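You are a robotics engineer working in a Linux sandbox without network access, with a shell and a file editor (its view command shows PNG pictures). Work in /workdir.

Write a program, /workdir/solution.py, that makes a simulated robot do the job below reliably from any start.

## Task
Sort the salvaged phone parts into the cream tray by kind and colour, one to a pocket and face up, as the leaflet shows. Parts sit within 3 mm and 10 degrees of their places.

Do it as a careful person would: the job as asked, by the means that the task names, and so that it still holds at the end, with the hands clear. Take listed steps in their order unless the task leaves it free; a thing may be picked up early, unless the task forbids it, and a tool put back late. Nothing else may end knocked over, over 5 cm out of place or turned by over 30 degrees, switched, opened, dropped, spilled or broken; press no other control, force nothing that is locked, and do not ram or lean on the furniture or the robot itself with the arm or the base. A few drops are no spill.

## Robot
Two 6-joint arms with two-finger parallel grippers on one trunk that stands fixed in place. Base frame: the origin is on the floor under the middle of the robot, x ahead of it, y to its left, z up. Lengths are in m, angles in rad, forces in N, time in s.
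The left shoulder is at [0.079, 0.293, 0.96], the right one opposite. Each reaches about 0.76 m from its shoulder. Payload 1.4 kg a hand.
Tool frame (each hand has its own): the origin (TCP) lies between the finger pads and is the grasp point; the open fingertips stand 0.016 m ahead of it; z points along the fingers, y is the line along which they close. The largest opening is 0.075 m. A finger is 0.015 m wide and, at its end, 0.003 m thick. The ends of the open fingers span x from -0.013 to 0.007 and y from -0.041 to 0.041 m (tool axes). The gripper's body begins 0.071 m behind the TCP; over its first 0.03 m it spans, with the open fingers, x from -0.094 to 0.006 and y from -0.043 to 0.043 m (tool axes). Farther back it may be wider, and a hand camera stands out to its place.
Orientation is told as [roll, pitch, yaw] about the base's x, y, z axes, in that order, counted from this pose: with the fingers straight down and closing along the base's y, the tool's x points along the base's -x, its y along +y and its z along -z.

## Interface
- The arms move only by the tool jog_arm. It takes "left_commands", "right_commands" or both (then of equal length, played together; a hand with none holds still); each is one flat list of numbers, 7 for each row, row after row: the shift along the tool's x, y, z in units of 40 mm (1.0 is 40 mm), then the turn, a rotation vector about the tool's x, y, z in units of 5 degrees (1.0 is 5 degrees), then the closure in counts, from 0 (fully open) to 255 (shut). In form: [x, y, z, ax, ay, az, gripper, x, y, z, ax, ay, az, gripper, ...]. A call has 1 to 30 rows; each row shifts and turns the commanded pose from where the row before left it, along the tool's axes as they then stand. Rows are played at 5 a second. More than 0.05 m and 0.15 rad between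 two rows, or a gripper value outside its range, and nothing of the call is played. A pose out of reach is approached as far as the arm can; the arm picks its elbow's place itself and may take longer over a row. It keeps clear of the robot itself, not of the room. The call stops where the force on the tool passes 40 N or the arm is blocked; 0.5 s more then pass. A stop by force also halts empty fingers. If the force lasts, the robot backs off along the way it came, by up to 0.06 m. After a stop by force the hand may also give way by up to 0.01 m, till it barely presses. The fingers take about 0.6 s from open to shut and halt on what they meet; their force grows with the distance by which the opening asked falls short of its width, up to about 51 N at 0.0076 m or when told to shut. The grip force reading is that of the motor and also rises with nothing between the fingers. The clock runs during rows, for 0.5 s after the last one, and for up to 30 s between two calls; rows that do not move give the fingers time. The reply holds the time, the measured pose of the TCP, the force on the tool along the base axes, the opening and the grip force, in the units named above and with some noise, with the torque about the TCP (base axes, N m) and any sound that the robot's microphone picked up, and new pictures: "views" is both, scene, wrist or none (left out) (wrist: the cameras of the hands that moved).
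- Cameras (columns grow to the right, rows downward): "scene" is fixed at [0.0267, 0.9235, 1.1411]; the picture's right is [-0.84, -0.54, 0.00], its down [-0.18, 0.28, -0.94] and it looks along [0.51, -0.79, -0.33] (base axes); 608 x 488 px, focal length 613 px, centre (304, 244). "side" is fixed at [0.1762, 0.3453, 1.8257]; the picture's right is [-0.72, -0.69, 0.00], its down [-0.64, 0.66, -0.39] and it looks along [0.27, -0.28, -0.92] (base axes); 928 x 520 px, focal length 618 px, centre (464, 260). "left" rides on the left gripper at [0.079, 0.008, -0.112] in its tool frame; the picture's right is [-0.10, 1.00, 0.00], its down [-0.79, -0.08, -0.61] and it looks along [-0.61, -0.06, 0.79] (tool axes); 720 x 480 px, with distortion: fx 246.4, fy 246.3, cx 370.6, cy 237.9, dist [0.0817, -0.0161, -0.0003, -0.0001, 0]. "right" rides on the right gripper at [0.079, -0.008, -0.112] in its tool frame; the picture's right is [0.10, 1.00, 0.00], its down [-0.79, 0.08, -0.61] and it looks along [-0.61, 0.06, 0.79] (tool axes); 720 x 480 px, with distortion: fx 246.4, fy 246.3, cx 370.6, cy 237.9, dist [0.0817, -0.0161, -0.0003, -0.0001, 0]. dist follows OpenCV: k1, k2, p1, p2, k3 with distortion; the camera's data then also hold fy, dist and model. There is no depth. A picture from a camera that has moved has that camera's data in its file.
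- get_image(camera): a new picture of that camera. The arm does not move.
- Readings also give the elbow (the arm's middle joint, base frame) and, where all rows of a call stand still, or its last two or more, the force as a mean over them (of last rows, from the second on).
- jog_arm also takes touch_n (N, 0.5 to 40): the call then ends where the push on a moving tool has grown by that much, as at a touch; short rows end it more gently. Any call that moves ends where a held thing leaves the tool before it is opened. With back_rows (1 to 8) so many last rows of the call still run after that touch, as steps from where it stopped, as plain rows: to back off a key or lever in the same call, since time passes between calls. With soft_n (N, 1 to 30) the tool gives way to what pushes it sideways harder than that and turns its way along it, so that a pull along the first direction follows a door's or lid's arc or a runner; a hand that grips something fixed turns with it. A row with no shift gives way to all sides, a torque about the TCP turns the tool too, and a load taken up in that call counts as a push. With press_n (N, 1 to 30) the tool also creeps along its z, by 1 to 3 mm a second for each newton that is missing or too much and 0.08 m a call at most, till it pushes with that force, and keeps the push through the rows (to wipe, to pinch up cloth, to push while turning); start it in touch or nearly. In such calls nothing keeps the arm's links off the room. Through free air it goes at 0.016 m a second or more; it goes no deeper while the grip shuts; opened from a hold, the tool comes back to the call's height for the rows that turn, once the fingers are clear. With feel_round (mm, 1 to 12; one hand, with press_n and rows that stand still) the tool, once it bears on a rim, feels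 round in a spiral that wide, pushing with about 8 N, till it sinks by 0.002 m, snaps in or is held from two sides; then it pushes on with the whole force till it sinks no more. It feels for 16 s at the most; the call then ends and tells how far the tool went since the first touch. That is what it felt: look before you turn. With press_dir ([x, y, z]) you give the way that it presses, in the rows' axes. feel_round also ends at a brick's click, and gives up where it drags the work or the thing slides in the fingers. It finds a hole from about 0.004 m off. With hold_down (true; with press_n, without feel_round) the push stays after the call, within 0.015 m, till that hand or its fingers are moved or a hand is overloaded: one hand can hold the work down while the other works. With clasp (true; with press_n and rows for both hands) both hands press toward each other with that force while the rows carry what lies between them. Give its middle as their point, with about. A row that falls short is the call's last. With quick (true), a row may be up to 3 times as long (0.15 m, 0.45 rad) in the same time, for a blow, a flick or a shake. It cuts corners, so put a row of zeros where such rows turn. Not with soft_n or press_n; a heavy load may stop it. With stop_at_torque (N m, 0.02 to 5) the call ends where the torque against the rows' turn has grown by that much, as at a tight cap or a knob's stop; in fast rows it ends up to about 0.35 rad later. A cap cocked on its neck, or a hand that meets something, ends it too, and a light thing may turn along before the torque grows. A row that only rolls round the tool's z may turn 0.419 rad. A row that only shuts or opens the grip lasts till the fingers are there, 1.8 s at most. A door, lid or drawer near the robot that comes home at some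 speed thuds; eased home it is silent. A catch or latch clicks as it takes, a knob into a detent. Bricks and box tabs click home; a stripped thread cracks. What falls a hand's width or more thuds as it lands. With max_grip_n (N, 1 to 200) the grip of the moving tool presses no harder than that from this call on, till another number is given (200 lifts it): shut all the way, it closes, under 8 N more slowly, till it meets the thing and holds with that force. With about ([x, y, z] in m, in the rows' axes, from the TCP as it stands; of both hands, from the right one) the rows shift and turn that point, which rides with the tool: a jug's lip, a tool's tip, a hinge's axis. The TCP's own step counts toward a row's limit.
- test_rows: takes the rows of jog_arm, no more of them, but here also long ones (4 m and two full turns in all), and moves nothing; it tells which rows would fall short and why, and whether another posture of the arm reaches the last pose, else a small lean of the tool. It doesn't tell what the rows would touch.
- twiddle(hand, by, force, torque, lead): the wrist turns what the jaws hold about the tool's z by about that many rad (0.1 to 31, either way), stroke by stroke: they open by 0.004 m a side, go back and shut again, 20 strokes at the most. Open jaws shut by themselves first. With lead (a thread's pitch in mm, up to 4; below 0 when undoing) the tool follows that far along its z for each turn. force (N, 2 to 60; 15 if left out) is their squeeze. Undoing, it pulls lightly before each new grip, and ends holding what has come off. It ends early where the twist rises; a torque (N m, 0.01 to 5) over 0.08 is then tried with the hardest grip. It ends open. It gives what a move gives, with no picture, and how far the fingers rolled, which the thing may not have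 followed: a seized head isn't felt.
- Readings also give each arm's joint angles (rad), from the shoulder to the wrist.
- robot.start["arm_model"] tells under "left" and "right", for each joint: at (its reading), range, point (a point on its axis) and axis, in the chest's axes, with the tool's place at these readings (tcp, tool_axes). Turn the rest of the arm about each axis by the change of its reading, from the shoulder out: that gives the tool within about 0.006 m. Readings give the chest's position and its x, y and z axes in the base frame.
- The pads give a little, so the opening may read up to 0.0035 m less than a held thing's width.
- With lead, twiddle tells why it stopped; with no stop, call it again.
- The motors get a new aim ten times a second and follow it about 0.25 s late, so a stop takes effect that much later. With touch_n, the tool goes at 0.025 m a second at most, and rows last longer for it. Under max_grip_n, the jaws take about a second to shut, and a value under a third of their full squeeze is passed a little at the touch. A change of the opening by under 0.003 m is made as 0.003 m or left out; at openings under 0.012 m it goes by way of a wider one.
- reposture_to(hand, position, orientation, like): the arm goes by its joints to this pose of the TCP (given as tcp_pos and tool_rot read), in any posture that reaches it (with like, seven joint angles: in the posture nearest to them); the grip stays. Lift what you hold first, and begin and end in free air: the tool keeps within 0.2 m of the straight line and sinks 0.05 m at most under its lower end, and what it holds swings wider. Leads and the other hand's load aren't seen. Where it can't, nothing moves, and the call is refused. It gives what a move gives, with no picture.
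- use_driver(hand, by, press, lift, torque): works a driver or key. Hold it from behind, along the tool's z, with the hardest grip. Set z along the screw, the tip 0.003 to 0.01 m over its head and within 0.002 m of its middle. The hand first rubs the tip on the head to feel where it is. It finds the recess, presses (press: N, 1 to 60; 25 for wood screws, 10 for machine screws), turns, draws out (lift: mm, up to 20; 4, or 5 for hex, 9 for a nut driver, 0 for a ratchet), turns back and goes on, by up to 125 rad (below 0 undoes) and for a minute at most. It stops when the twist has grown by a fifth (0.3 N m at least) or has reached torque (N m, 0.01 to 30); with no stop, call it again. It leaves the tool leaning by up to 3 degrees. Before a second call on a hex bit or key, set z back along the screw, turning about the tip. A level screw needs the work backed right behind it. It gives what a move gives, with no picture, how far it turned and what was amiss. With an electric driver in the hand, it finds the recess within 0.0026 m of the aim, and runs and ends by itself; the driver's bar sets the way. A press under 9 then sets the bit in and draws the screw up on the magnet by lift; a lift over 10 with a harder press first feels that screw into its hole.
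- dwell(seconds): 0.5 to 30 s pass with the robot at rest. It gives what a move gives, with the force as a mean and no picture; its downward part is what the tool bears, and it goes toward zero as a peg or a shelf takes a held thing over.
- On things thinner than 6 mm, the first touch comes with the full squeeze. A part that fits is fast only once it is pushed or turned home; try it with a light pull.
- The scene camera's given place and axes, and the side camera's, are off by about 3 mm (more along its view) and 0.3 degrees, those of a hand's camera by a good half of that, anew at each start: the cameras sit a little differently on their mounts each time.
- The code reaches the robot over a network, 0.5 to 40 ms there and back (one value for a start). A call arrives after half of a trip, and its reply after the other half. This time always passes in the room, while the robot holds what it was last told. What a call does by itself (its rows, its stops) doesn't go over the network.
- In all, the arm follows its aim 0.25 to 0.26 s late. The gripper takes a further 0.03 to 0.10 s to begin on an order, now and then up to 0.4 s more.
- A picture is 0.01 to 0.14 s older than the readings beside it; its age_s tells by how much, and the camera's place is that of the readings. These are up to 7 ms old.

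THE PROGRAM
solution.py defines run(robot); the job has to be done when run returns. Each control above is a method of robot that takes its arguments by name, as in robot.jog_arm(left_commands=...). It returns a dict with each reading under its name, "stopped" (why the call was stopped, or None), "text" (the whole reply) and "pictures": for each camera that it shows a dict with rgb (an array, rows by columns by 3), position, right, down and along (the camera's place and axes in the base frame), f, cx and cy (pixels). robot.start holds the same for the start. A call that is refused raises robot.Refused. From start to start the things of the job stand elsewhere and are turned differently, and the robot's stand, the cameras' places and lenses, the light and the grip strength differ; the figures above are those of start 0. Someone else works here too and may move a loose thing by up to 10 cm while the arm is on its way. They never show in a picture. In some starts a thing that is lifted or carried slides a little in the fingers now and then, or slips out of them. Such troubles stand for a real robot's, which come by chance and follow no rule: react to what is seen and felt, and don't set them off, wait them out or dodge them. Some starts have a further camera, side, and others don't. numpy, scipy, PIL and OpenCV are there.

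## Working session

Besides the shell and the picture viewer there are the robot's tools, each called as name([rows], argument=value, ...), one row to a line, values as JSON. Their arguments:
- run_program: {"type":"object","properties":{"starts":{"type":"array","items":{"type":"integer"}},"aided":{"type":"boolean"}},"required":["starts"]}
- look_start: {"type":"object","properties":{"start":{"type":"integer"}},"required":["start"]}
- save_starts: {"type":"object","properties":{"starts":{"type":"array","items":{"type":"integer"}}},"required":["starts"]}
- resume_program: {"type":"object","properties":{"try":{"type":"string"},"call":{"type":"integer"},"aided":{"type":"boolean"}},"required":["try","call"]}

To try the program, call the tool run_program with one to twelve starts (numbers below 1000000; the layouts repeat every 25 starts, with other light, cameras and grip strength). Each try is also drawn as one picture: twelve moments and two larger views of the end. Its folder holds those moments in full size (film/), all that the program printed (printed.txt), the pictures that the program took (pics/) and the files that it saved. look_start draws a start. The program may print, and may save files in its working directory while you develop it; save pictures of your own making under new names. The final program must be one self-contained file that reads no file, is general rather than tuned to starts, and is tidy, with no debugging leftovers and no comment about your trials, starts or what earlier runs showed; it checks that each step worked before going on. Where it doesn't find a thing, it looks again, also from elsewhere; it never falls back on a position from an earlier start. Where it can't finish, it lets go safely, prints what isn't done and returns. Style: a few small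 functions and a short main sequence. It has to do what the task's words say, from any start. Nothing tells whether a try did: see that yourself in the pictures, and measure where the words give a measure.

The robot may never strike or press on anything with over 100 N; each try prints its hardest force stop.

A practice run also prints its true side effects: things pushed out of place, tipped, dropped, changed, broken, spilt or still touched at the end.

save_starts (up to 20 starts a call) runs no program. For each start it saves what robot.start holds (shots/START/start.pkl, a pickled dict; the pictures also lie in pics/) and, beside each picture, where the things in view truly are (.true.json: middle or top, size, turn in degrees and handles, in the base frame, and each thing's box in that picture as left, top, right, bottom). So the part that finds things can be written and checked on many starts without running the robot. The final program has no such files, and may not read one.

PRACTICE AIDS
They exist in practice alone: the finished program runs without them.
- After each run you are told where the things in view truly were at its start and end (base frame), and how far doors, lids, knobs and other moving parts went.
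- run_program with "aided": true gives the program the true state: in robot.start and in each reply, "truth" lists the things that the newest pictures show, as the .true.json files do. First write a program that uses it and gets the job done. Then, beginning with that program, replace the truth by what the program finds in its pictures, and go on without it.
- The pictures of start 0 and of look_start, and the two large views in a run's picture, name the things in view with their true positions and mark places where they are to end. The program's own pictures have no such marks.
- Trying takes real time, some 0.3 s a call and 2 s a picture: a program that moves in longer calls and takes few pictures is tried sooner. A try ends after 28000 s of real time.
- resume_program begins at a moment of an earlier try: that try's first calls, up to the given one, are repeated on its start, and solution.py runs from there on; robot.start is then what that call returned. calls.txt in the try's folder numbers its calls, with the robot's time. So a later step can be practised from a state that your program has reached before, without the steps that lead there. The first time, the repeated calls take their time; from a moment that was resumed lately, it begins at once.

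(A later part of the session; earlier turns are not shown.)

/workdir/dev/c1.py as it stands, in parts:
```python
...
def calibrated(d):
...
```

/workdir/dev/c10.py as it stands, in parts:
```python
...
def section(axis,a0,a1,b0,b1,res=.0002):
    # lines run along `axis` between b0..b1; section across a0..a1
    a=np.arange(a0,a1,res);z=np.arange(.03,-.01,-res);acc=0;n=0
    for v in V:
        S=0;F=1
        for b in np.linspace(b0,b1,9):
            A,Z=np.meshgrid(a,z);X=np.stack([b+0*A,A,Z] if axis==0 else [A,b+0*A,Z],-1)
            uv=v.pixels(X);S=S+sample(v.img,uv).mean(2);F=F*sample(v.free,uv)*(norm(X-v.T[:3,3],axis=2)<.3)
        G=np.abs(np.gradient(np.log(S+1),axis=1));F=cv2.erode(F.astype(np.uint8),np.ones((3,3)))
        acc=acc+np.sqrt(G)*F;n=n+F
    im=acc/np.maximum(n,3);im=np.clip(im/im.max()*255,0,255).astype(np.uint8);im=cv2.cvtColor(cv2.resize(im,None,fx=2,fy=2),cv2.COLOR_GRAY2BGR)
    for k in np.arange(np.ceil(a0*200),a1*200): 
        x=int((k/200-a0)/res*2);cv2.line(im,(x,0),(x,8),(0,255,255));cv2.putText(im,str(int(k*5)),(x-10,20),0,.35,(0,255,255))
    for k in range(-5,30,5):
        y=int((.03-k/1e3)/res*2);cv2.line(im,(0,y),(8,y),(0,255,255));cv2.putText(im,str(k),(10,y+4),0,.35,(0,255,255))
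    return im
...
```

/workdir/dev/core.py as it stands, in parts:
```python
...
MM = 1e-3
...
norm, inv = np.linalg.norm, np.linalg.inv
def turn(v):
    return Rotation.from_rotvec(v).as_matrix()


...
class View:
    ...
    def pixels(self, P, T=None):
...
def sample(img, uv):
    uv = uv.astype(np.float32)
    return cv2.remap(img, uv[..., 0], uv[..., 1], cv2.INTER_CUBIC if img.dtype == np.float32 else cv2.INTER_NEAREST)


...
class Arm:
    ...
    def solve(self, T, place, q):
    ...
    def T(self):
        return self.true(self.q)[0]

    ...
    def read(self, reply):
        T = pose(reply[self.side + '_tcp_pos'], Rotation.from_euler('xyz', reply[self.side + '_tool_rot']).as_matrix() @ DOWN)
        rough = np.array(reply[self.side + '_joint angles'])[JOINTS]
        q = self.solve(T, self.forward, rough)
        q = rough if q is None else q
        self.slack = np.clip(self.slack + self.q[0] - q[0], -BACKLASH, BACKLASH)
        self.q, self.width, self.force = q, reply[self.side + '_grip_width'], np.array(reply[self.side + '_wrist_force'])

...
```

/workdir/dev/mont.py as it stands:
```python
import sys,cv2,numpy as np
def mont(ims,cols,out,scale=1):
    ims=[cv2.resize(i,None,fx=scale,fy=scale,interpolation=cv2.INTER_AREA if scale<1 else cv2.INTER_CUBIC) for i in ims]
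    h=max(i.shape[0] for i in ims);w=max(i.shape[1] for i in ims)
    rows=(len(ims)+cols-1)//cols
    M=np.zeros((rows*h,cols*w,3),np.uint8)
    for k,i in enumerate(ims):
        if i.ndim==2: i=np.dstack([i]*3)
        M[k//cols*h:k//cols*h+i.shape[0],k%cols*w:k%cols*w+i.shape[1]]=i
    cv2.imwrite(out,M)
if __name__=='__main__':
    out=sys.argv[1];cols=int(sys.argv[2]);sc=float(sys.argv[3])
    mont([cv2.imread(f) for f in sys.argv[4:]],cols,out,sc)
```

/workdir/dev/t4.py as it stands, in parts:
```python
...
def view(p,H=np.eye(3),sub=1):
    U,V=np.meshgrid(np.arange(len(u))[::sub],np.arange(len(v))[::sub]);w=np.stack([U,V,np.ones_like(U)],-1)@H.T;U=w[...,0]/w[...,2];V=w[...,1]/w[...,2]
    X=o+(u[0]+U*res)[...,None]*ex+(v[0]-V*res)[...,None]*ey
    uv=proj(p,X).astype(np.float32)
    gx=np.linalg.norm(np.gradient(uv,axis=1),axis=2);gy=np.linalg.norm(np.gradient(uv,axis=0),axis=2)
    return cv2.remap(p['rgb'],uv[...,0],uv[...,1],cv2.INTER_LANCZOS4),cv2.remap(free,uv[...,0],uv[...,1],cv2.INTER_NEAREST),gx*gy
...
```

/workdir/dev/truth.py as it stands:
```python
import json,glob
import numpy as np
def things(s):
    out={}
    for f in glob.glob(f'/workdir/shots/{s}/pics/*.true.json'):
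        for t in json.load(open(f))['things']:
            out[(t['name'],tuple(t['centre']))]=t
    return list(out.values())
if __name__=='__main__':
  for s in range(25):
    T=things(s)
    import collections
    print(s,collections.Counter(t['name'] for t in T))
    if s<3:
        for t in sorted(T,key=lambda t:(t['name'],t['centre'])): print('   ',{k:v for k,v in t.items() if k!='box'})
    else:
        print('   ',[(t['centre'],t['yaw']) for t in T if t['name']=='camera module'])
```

View /workdir/dev/m1.png

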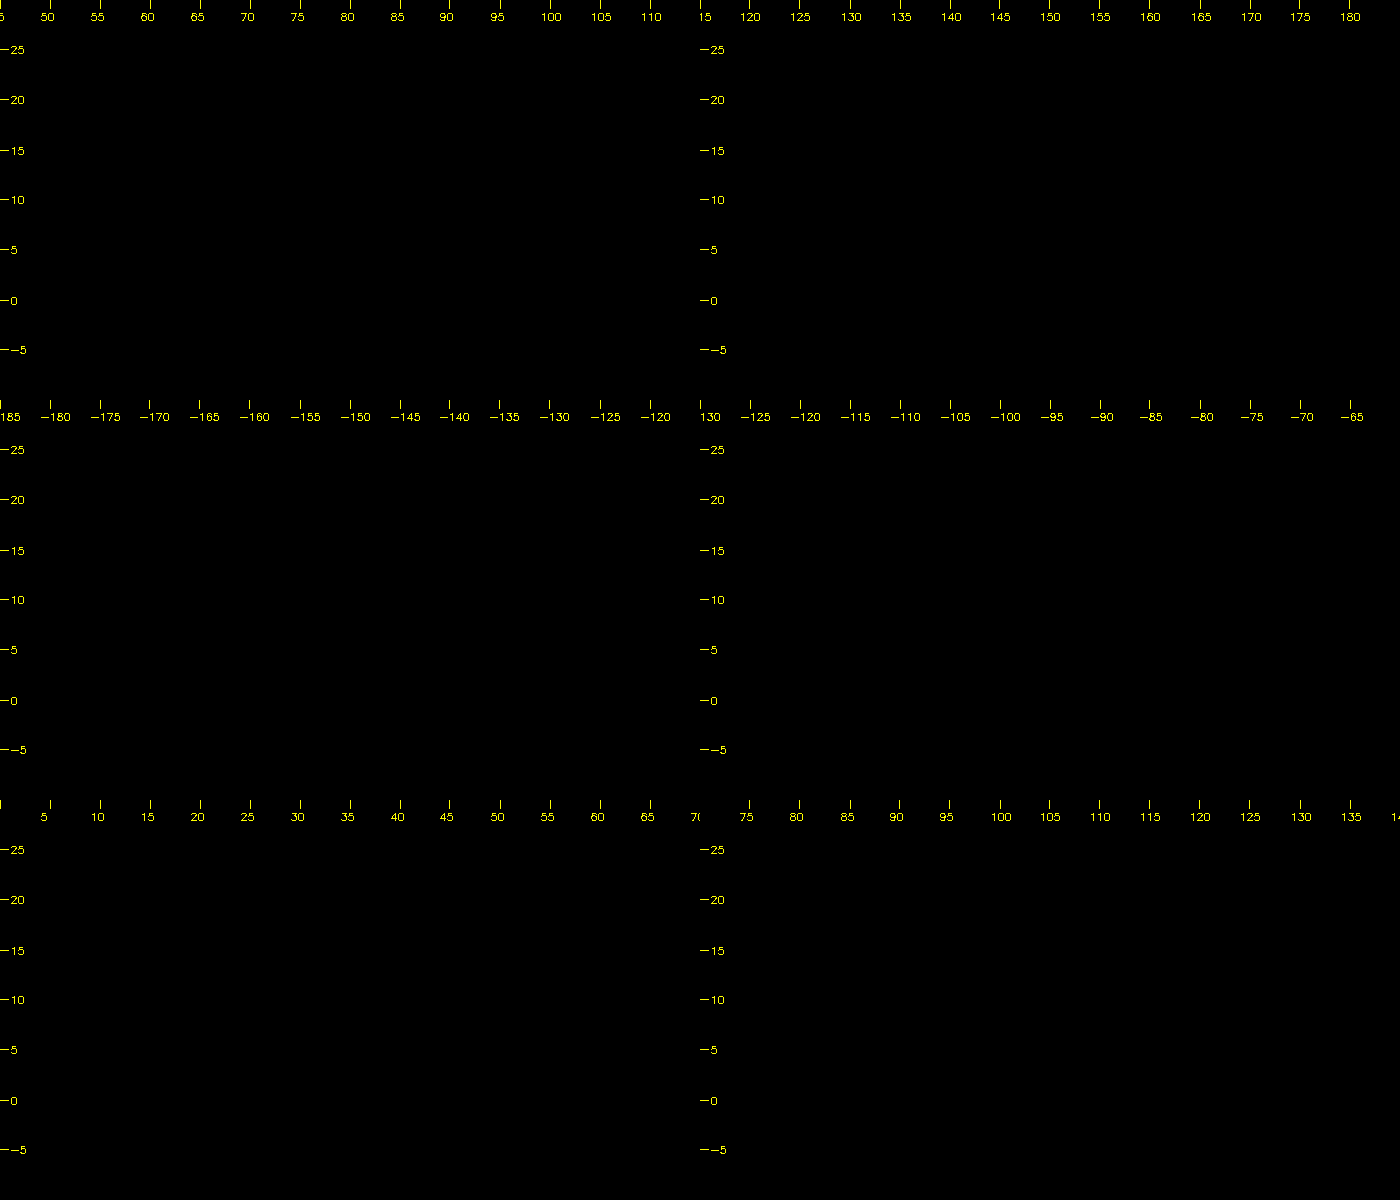

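```bash
cd /workdir/dev; sed -i 's/np.log(S+1)/np.log(np.maximum(S,0)+1)/; s/np.clip(im\/im.max()\*255,0,255)/np.clip((im\/np.percentile(im,99.9))**2*255,0,255)/' c10.py; python c10.py
```

```text
(no output)
```

View /workdir/dev/m1.png

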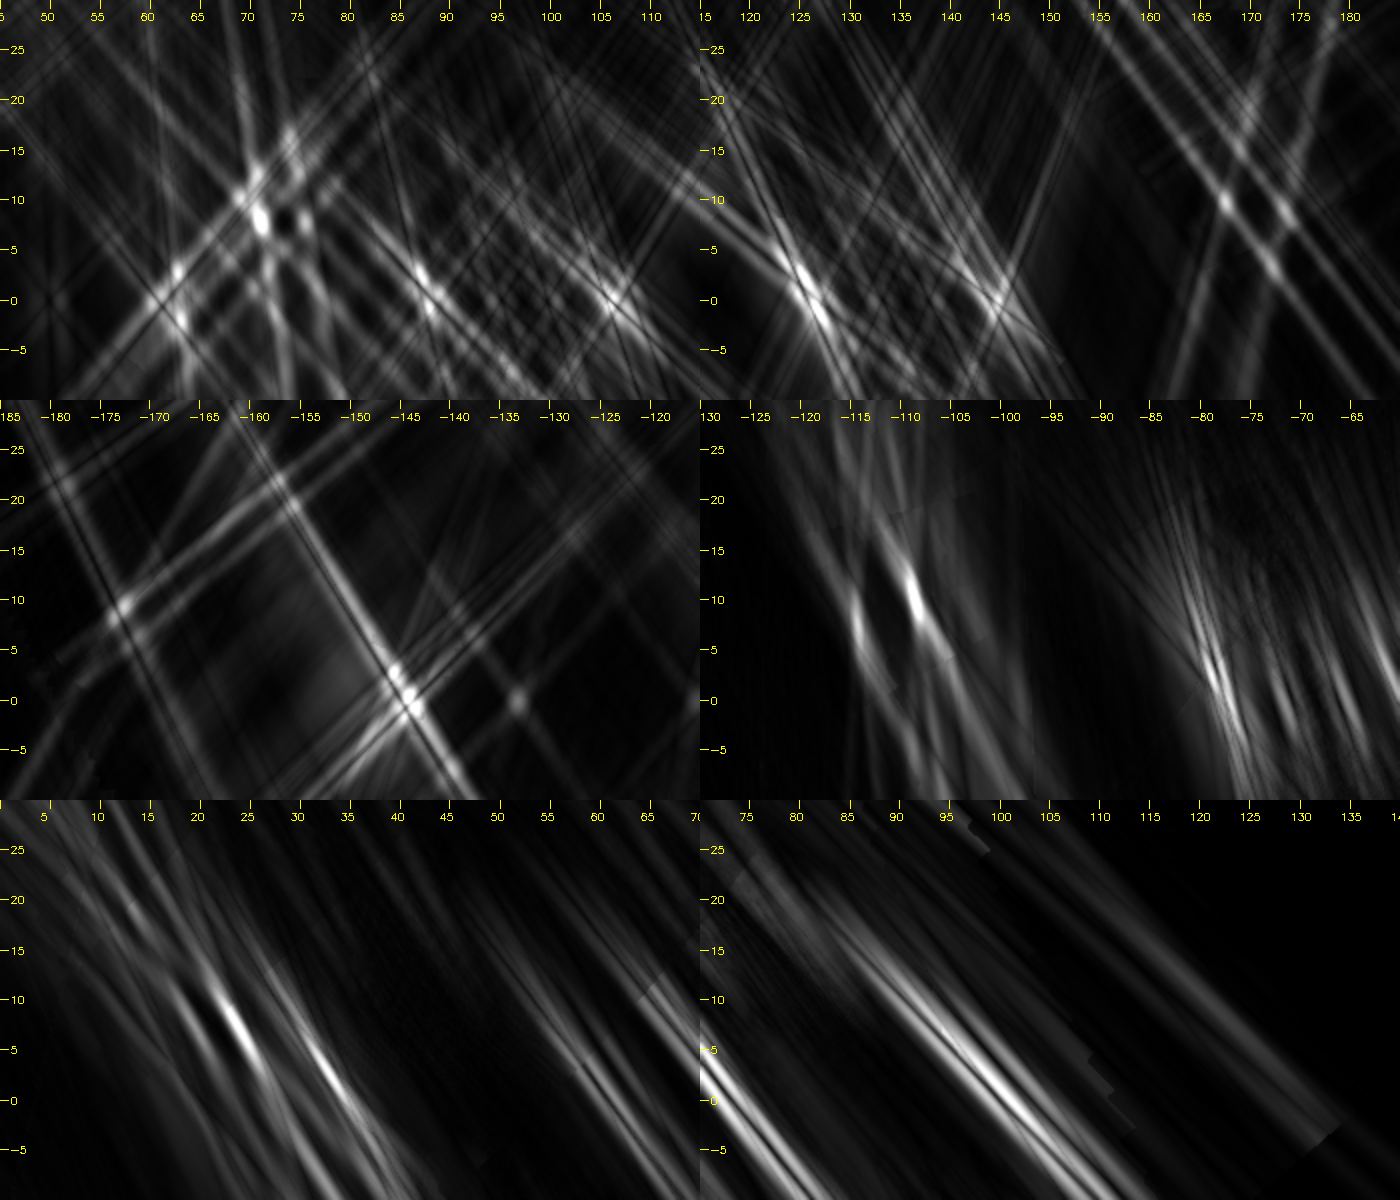

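```bash
cd /workdir/dev; cat > c11.py <<'E'
from c1 import *
from truth import things
from b4 import old
ims=[]
for d,s,off in(('012_start25',0,(.53,.115)),('012_start26',1,(.53,.009))):
    r,A,V=calibrated(d)
    for t in things(s):
        k=t['name'].split()[-1]
        if k not in('module','bezel','board','holder'): continue
        c=np.r_[np.array(t['centre'][:2])-off,t['centre'][2]-.727+(.004 if k=='module' else .0)]
        R=turn([0,0,np.radians(t['yaw']+90)]);g=np.arange(28,-28,-.25)*MM
        X=np.stack(np.broadcast_arrays(g[:,None],g[None],0),-1)@R.T+c
        W=[v for v in V if v.ok and sample(v.free,v.pixels(X)).all()]
        W.sort(key=lambda v:norm(v.T[:3,3]-c)**3/(v.T[2,3]-c[2]))
        for v in W[:2 if k=='module' else 1]: ims.append((k,np.clip(sample(v.rgb.astype(np.float32),v.pixels(X))[...,::-1]*1.3,0,255).astype(np.uint8)))
ims.sort(key=lambda a:a[0]);mont([i for k,i in ims],7,'m1.png')
E
python c11.py
```

```text
(no output)
```

View /workdir/dev/m1.png

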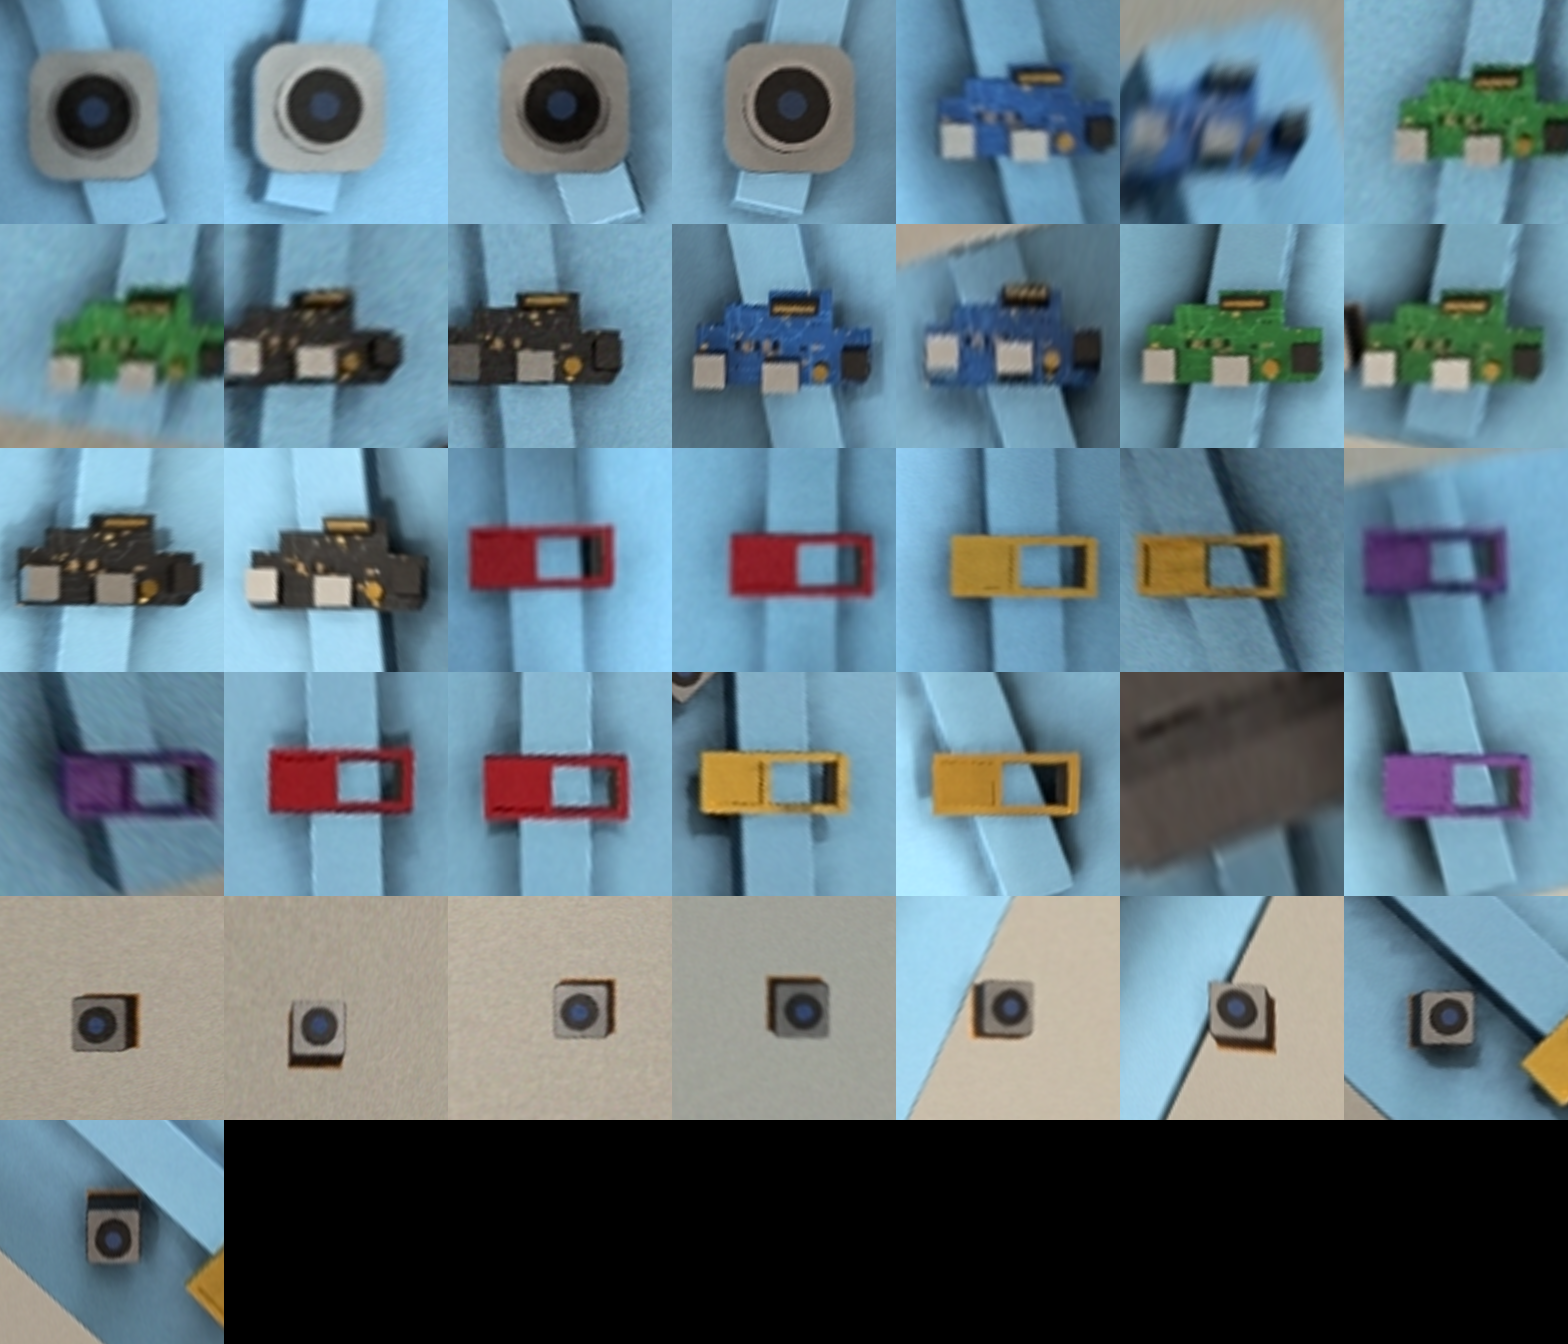

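```bash
cd /workdir/dev; cp core.py core_old.py; cat > p1_geometry.py <<'E'
"""Sorts the phone parts into the tray. All places are in the tray's frame, whose origin is the middle of its floor."""
from dataclasses import dataclass
from itertools import product

import cv2
import numpy as np
from scipy.spatial.transform import Rotation

MM = 1e-3
norm, inv = np.linalg.norm, np.linalg.inv


# ---------------------------------------------------------------- geometry

def turn(v):
    return Rotation.from_rotvec(v).as_matrix()


def pose(p, R=np.eye(3)):
    T = np.eye(4)
    T[:3, :3], T[:3, 3] = R, p
    return T


def level(p, yaw=0.0):
    return pose(p, turn([0, 0, yaw]))


def heading(T):
    return np.arctan2(-T[0, 1], T[1, 1])


def apply(T, P):
    return P @ T[:3, :3].T + T[:3, 3]


def moved(T, d):
    return pose(T[:3, 3] + d[:3], turn(d[3:]) @ T[:3, :3])


def raised(T, dz):
    return pose([0, 0, dz]) @ T


def diff(A, B):
    return np.r_[(A - B)[:3, 3], Rotation.from_matrix(A[:3, :3] @ B[:3, :3].T).as_rotvec()]


def gap(A, B):
    return norm((A - B)[:2, 3])


def rect(x0, x1, y0, y1):
    return np.array([(x0, y0), (x1, y0), (x1, y1), (x0, y1)], float)


def disc(r, x=0, y=0, n=16):
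    a = (np.arange(n) + 0.5) * 2 * np.pi / n
    return np.c_[x + r * np.cos(a), y + r * np.sin(a)]


def rounded(x, y, r):
    corners = disc(r, n=24)
    return corners + np.sign(corners) * [x - r, y - r]


def edges(poly, z, depth=0, line=0, step=2.0):
    """Edge points of a polygon in mm: place, tangent, depth of the side below it, 1 for a printed line."""
    rows = []
    for a, b in zip(poly, np.roll(poly, -1, 0)):
        n = max(1, int(norm(b - a) / step))
        rows += [[*(a + (b - a) * (i + 0.5) / n) * MM, z * MM, *(b - a) / norm(b - a), 0, depth * MM, line] for i in range(n)]
    return np.array(rows)


def placed(T, E):
    return np.c_[apply(T, E[:, :3]), E[:, 3:6] @ T[:3, :3].T, E[:, 6:]]


def paint(canvas, poly, T, value):
    """Fills a polygon (mm, in the frame T) on a map with a pixel for each mm and the origin at its middle."""
    xy = (poly @ T[:2, :2].T + T[:2, 3] / MM + np.array(canvas.shape) // 2)[:, ::-1]
    return cv2.fillPoly(canvas, [(xy * 16).round().astype(np.int32)], float(value), shift=4)


# ---------------------------------------------------------------- the things on the table (sizes in mm)

@dataclass(eq=False)
class Kind:
    name: str
    size: tuple
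    outline: np.ndarray
    edges: np.ndarray
    mark: np.ndarray
    tinted: np.ndarray
    holes: tuple = ()
    symmetry: int = 1
    grip_at: float = 0


BOARD_OUTLINE = np.array([(-11.5, -19.8), (-8.5, -22), (2, -22), (2, -12), (11.5, -12), (11.5, 4), (8, 4), (8, 15), (3, 15), (3, 22), (-11.5, 22)])
SHIELD, PORT, BLOCK, WINDOW = rect(-10.4, -2.3, 14.1, 21.7), rect(-11.5, -4.1, -4.5, 4.5), rect(-8.9, -1.4, -21.8, -15), rect(-5.4, 5.4, -15.3, 0.8)
BOARD = Kind('board', (23, 44, 3.3), BOARD_OUTLINE,
             np.vstack([edges(BOARD_OUTLINE, 1, 1), edges(SHIELD, 2.5), edges(PORT, 3.3), edges(disc(2.2, -7.5, -9.5, 8), 1.5)]),
             edges(rect(-5.72, 5.72, -10.95, 10.95), 0, step=3.7), BOARD_OUTLINE, (SHIELD, PORT, BLOCK), grip_at=-3.5)
HOLDER = Kind('holder', (15, 36, 2), rect(-7.3, 7.3, -18, 18),
              np.vstack([edges(rect(-7.3, 7.3, -18, 18), 1.5, 1.5), edges(WINDOW[::-1], 1.5, 1.5)]),
              edges(rect(-3.8, 3.8, -8.95, 8.95), 0, step=3.5), rect(-7.3, 7.3, -18, 18), (WINDOW,))
BEZEL = Kind('bezel', (32, 32, 3), rounded(16, 16, 9),
             np.vstack([edges(rounded(16, 16, 9), 2, 2), edges(disc(9.6, n=24), 3)]),
             edges(disc(7.44), 0, line=1), disc(9.6), symmetry=4)
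MODULE = Kind('module', (14, 14, 8), rect(-7, 7, -7, 7),
              np.vstack([edges(rect(-6.6, 6.6, -6.6, 6.6), 7), edges(rect(-6.8, 6.8, -6.8, 6.8), 7, 7), edges(disc(4.7), 8)]),
              edges(disc(2.8), 0, line=1), disc(4.7), symmetry=4)


@dataclass(eq=False)
class Part:
    """A part where it lies, or as a pocket is to hold it. T is the middle of its underside."""
    kind: Kind
    colour: str
    T: np.ndarray
    trust: float = 1

    def __str__(self):
        return self.kind.name if self.kind.symmetry > 1 else f'{self.colour} {self.kind.name}'

    def like(self, other):
        return self.kind is other.kind and self.colour == other.colour


POCKETS = [Part(kind, colour, pose([x * MM, y * MM, 0])) for kind, colour, x, y in (
    [(BOARD, c, x, y) for c, y in (('blue', 100.3), ('green', 0), ('black', -100.3)) for x in (86.9, 47.8)]
    + [(HOLDER, c, x, y) for c, x in (('red', -7.35), ('yellow', -42.45), ('purple', -77.55)) for y in (-65.2, -124.35)]
    + [(BEZEL, 'black', x, y) for x in (-17.4, -68.55) for y in (43.1, -3.05)]
    + [(MODULE, 'black', x, y) for x in (-17.4, -68.55) for y in (135.5, 97.3)])]
TABLE, WALL = -7 * MM, 3 * MM
RIM = rounded(114.5, 173.5, 30)
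DIVIDERS = [rect(18, 24.5, -165, 165), rect(-108, 20, 70, 76.5), rect(-108, 20, -35.5, -29)]
MAT, RIBS = rounded(160, 95, 12), [rect(-148, 148, y - 9, y + 9) for y in (-46, 46)]
E
cat > p2_vision.py <<'E'


# ---------------------------------------------------------------- pictures

def finger_edges(width):
    lines = np.array([[(-11, 0.05, 9.3), (-26, 0.45, -7.5)], [(6.3, 3.9, 9), (6.3, 7.6, -11)], [(6.3, 10.3, -19), (6.3, 19.6, -41)]]) * MM
    return np.array([[*(a + (b - a) * t), *(b - a) / norm(b - a), 0, 0] for side in (1, -1)
                     for a, b in (lines + [0, width / 2, 0]) * [1, side, 1] for t in np.linspace(0, 1, 12)])


def gripper_hulls(width):
    finger = np.array([(7, 0, 16), (7, 4, 16), (-8, 0, 15), (7, 9, -14), (-30, 0, -14)]) * MM
    root = np.array([(7, 0, -14), (7, 9, -14), (-30, 0, -14), (7, 26, -57), (7, 26, -75), (-60, 0, -45), (-60, 0, -75), (7, 0, -75)]) * MM
    body = np.array(list(product((12, -94), (-50, 50), (-70, -150)))) * MM
    return [(h + [0, width / 2, 0]) * [1, s, 1] for h in (finger, root) for s in (1, -1)] + [body]


def sample(img, uv):
    uv = uv.astype(np.float32)
    return cv2.remap(img, uv[..., 0], uv[..., 1], cv2.INTER_CUBIC if img.dtype == np.float32 else cv2.INTER_NEAREST)


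class View:
    """A hand camera's picture, with its pose T and a mask of what the gripper leaves free."""

    def __init__(self, picture, mount=None, width=0):
        axes = np.array([picture[k] for k in ('right', 'down', 'along')]).T
        self.lens, self.T = picture, pose(picture['position'], Rotation.from_matrix(axes).as_matrix())
        self.img = cv2.GaussianBlur(picture['rgb'].astype(np.float32), (0, 0), 0.6)
        self.free = np.ones(self.img.shape[:2], np.uint8)
        for hull in gripper_hulls(width) if mount is not None else []:
            cv2.fillConvexPoly(self.free, cv2.convexHull(self.pixels(hull, mount).round().astype(np.int32)), 0)
        self.free = cv2.erode(self.free, np.ones((3, 3)), borderValue=0)

    def pixels(self, P, T=None):
        T = self.T if T is None else T
        q = (P - T[:3, 3]) @ T[:3, :3]
        x, y = np.moveaxis(q[..., :2] / np.maximum(q[..., 2:], 1e-2), -1, 0)
        k1, k2, p1, p2, _ = self.lens['dist']
        r2 = np.minimum(x * x + y * y, 3.6)
        d = 1 + k1 * r2 + k2 * r2 * r2
        x, y = x * d + 2 * p1 * x * y + p2 * (r2 + 2 * x * x), y * d + p1 * (r2 + 2 * y * y) + 2 * p2 * x * y
        return np.stack([self.lens['f'] * x + self.lens['cx'], self.lens['fy'] * y + self.lens['cy']], -1)

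    def shows(self, E):
        """The share of these points that is in sight."""
        return sample(self.free, self.pixels(E[None, :, :3])).mean()

    def from_above(self, middle, shape):
        """The picture as a map of the level plane through middle, a pixel to the mm, and where that map is of use."""
        xs, ys = ((np.arange(n) - n // 2) * MM for n in shape)
        P = middle + np.stack(np.broadcast_arrays(xs[:, None], ys, 0), -1)
        uv = self.pixels(P)
        return np.maximum(sample(self.img, uv), 0), sample(self.free, uv) * (norm(P - self.T[:3, 3], axis=2) < 0.3)

    def profiles(self, E, T, shifts):
        """Edge strength across each visible model edge, and how far a change of T shifts that edge."""
        P, t = E[:, :3].copy(), E[:, 3:6]
        facing = ((apply(inv(T), self.T[:3, 3]) - P) * np.cross(t, [0, 0, 1])).sum(1) > 0
        P[:, 2] -= facing * E[:, 6]
        P = apply(T, P)
        uv = self.pixels(P)
        D = np.stack([self.pixels(P + step) - uv for step in np.eye(3) * 1e-5], 2) * 1e5
        n = np.einsum('ijk,ik->ij', D, t @ T[:3, :3].T)[:, ::-1] * [1, -1]
        n /= norm(n, axis=1, keepdims=True) + 1e-12
        g = np.einsum('ij,ijk->ik', n, D)
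        across = np.arange(shifts[0] - 2, shifts[-1] + 2.1, 0.5)
        colours = sample(self.img, uv[:, None] + across[:, None] * n[:, None])
        step = norm(colours[:, 5:-3] - colours[:, 3:-5], axis=2)
        line = (colours[:, 8:] + colours[:, :-8] - 2 * colours[:, 4:-4]).mean(2)
        seen = sample(self.free, uv[None])[0] > 0
        return np.where(E[:, 7:] > 0, np.maximum(line, 0), step)[seen], np.c_[g, np.cross(P - T[:3, 3], g)][seen]


def search(S, J, shifts, sigma):
    """The change of pose, sampled within about sigma, that puts the most edges on strong ones."""
    S, best, dice = S / (S + 30), np.zeros(6), np.random.default_rng(0)
    for spread in (1.3, 0.5, 0.25, 0.12):
        D = best + dice.normal(size=(800, 6)) * sigma * spread
        D[0] = best
        k = np.clip((D @ J.T - shifts[0]) * 2 + 0.5, 0, len(shifts) - 1).astype(int)
        best = D[(S[np.arange(len(S)), k].mean(1) - 0.002 * ((D / sigma) ** 2).sum(1)).argmax()]
    return best


def nearest_peaks(S, shifts):
    peaks = np.where((S[:, 1:-1] >= S[:, 2:]) & (S[:, 1:-1] > S[:, :-2]), S[:, 1:-1], 0)
    i, k = np.arange(len(S)), (peaks * np.exp(-(shifts[1:-1] / shifts[-1]) ** 2)).argmax(1)
    a, b, c = S[i, k], S[i, k + 1], S[i, k + 2]
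    return shifts[k + 1] + 0.25 * np.clip((a - c) / np.minimum(a - 2 * b + c, -1e-6), -1, 1), np.clip((peaks[i, k] - 6) / 14, 0, 1)


def fit(E, prior, views, sigma, reaches=(8, 3, 2, 1.5)):
    """Moves an edge model onto the pictures. Gives its pose, the share of edges that agree, and the information matrix."""
    T, sigma = prior, np.array(sigma)
    stiffness = np.diag(sigma ** -2)
    for reach in reaches:
        shifts = np.arange(-reach, reach + 0.1, 0.5)
        S, J = (np.vstack(a) for a in zip(*[view.profiles(E, T, shifts) for view in views]))
        if len(S) < 8:
            return prior, 0, np.zeros((6, 6))
        if reach > 4:
            T = moved(T, search(S, J, shifts, sigma))
            continue
        e, weight = nearest_peaks(S, shifts)
        d = np.zeros(6)
        for scale in (0.6, 0.4, 0.3, 0.25):
            w = weight / (1 + ((e - J @ d) / (scale * reach)) ** 2) ** 2 / 0.5 ** 2
            H = J.T @ (w[:, None] * J)
            d = np.linalg.solve(H + stiffness, J.T @ (w * e) - stiffness @ diff(T, prior))
        T = moved(T, d)
    return T, (weight * np.exp(-((e - J @ d) / 0.7) ** 2)).sum() / max(len(S), 20), H


# ---------------------------------------------------------------- finding things

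HUES = {'red': (1.3, 0.2), 'yellow': (0.25, -0.9), 'purple': (0.6, 0.75), 'green': (-0.55, -0.65), 'blue': (-0.72, 0.55),
        'mat': (-0.38, 0.18), 'grey': (0.05, -0.1)}


def colour_maps(img):
    """For each colour, how well each pixel has it (0 to 1)."""
    logs, bright = np.log(img + 12), img.max(2)
    chroma = logs[..., ::2] - logs[..., 1:2]
    odds = np.array([np.exp(-((chroma - hue) ** 2).sum(2) / 0.06) for hue in HUES.values()]) + 1e-30
    maps = dict(zip(HUES, (odds / odds.sum(0)).astype(np.float32)))
    around = cv2.medianBlur(np.clip(bright, 1, 255).astype(np.uint8), 61)
    maps['black'] = np.clip((0.6 - bright / around) / 0.25, 0, 1) * (maps['grey'] + 0.3 * maps['mat'])
    return maps


def matches(colour, poly, holes, yaws, least):
    """Poses on a map at which a shape is painted in the colour, the best first."""
    size = int(norm(poly, axis=1).max() + 3) * 2 + 1
    padded, scores = cv2.copyMakeBorder(colour, *[size // 2] * 4, cv2.BORDER_CONSTANT), []
    for yaw in yaws:
        T = level([0, 0, 0], yaw)
        shape = paint(np.zeros((size, size), np.float32), poly, T, 1)
        stencil = -0.7 * cv2.dilate(shape, np.ones((5, 5))) + 1.7 * shape
        for hole in holes:
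            paint(stencil, hole, T, -0.7)
        scores.append(cv2.matchTemplate(padded, stencil / (stencil > 0).sum(), cv2.TM_CCORR))
    best, which = np.max(scores, 0), np.argmax(scores, 0)
    peaks = np.argwhere((best == cv2.dilate(best, np.ones((13, 13)))) & (best > least))
    return [(level([*(p - np.array(best.shape) // 2) * MM, 0], yaws[which[*p]]), best[*p]) for p in sorted(peaks, key=lambda p: -best[*p])]
E
cat > c12.py <<'E'
import c1,time,sys
from mont import mont
exec(open('p1_geometry.py').read()+open('p2_vision.py').read())
np.set_printoptions(precision=1,suppress=True,linewidth=200)
ims=[]
for d in('012_start25','012_start26'):
    r,A,V=c1.calibrated(d)
    for o in [V[i] for i in (5,7,12,14,16,20)][int(d[-1])%2::2]:
        v=View(o.lens,o.arm.mount,o.width);v.T=o.T;mid=np.r_[v.T[:2,3]+[.07,0],.004];t=time.time()
        img,ok=v.from_above(mid,(301,401));M=colour_maps(img)
        im=np.clip(img,0,255).astype(np.uint8);m=np.clip(sum(M[c][...,None]*col for c,col in dict(red=(255,0,0),yellow=(255,255,0),purple=(200,0,255),green=(0,255,0),blue=(0,0,255),mat=(0,40,60),black=(255,255,255)).items())*ok[...,None],0,255).astype(np.uint8)
        for p in POCKETS[:12:2]+POCKETS[12::4]:
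            k=p.kind
            for T,s in matches(M[p.colour]*ok,k.tinted,k.holes,np.radians(np.arange(0,360,12)) if k.symmetry==1 else [0],.35):
                c=(T[1::-1,3]/MM+[200,150]).astype(int);cv2.putText(im,f'{k.name[:2]}{int(s*100)}',(c[0]+8,c[1]+{'bo':-8,'ho':-8,'be':4,'mo':16}[k.name[:2]]),0,.35,(255,255,0))
        print(time.time()-t);ims+=[im[...,::-1],m[...,::-1]]
mont(ims,4,'m1.png')
E
python c12.py
```

```text
Traceback (most recent call last):
  File "/workdir/dev/c12.py", line 14, in <module>
    for T,s in matches(M[p.colour]*ok,k.tinted,k.holes,np.radians(np.arange(0,360,12)) if k.symmetry==1 else [0],.35):
               ~~~~~~~^^^^^^^^^^^^^^^^^^^^^^^^^^^^^^^^^^^^^^^^^^^^^^^^^^^^^^^^^^^^^^^^^^^^^^^^^^^^^^^^^^^^^^^^^^^^^^^
  File "<string>", line 282, in matches
cv2.error: OpenCV(4.12.0) /io/opencv/modules/imgproc/src/templmatch.cpp:1168: error: (-215:Assertion failed) (depth == CV_8U || depth == CV_32F) && type == _templ.type() && _img.dims() <= 2 in function 'matchTemplate'
```

View /workdir/dev/m1.png

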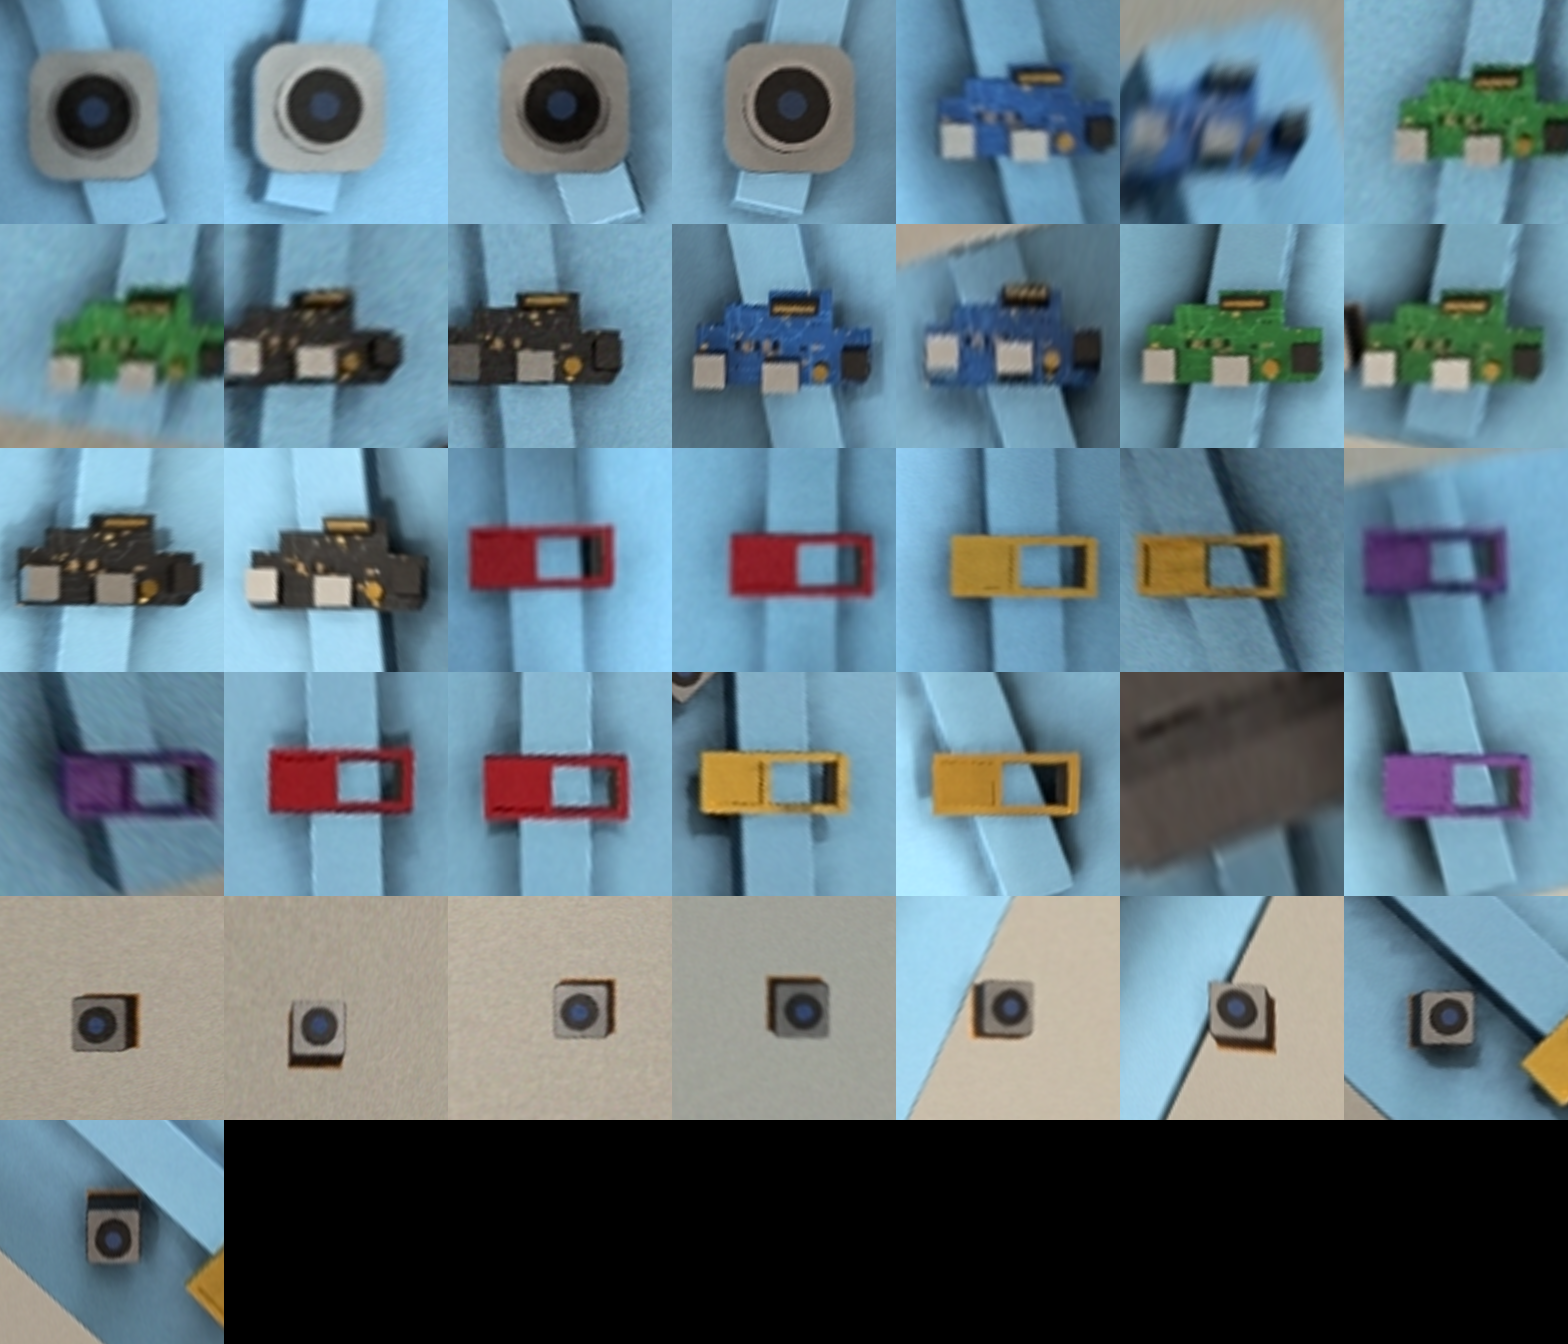

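```bash
cd /workdir/dev; rm m1.png; sed -i 's|stencil / (stencil > 0).sum(), cv2|stencil / int((stencil > 0).sum()), cv2|' p2_vision.py; python c12.py
```

```text
0.3901088237762451
0.396618127822876
0.3758854866027832
0.3426508903503418
0.3549175262451172
0.3510284423828125
```

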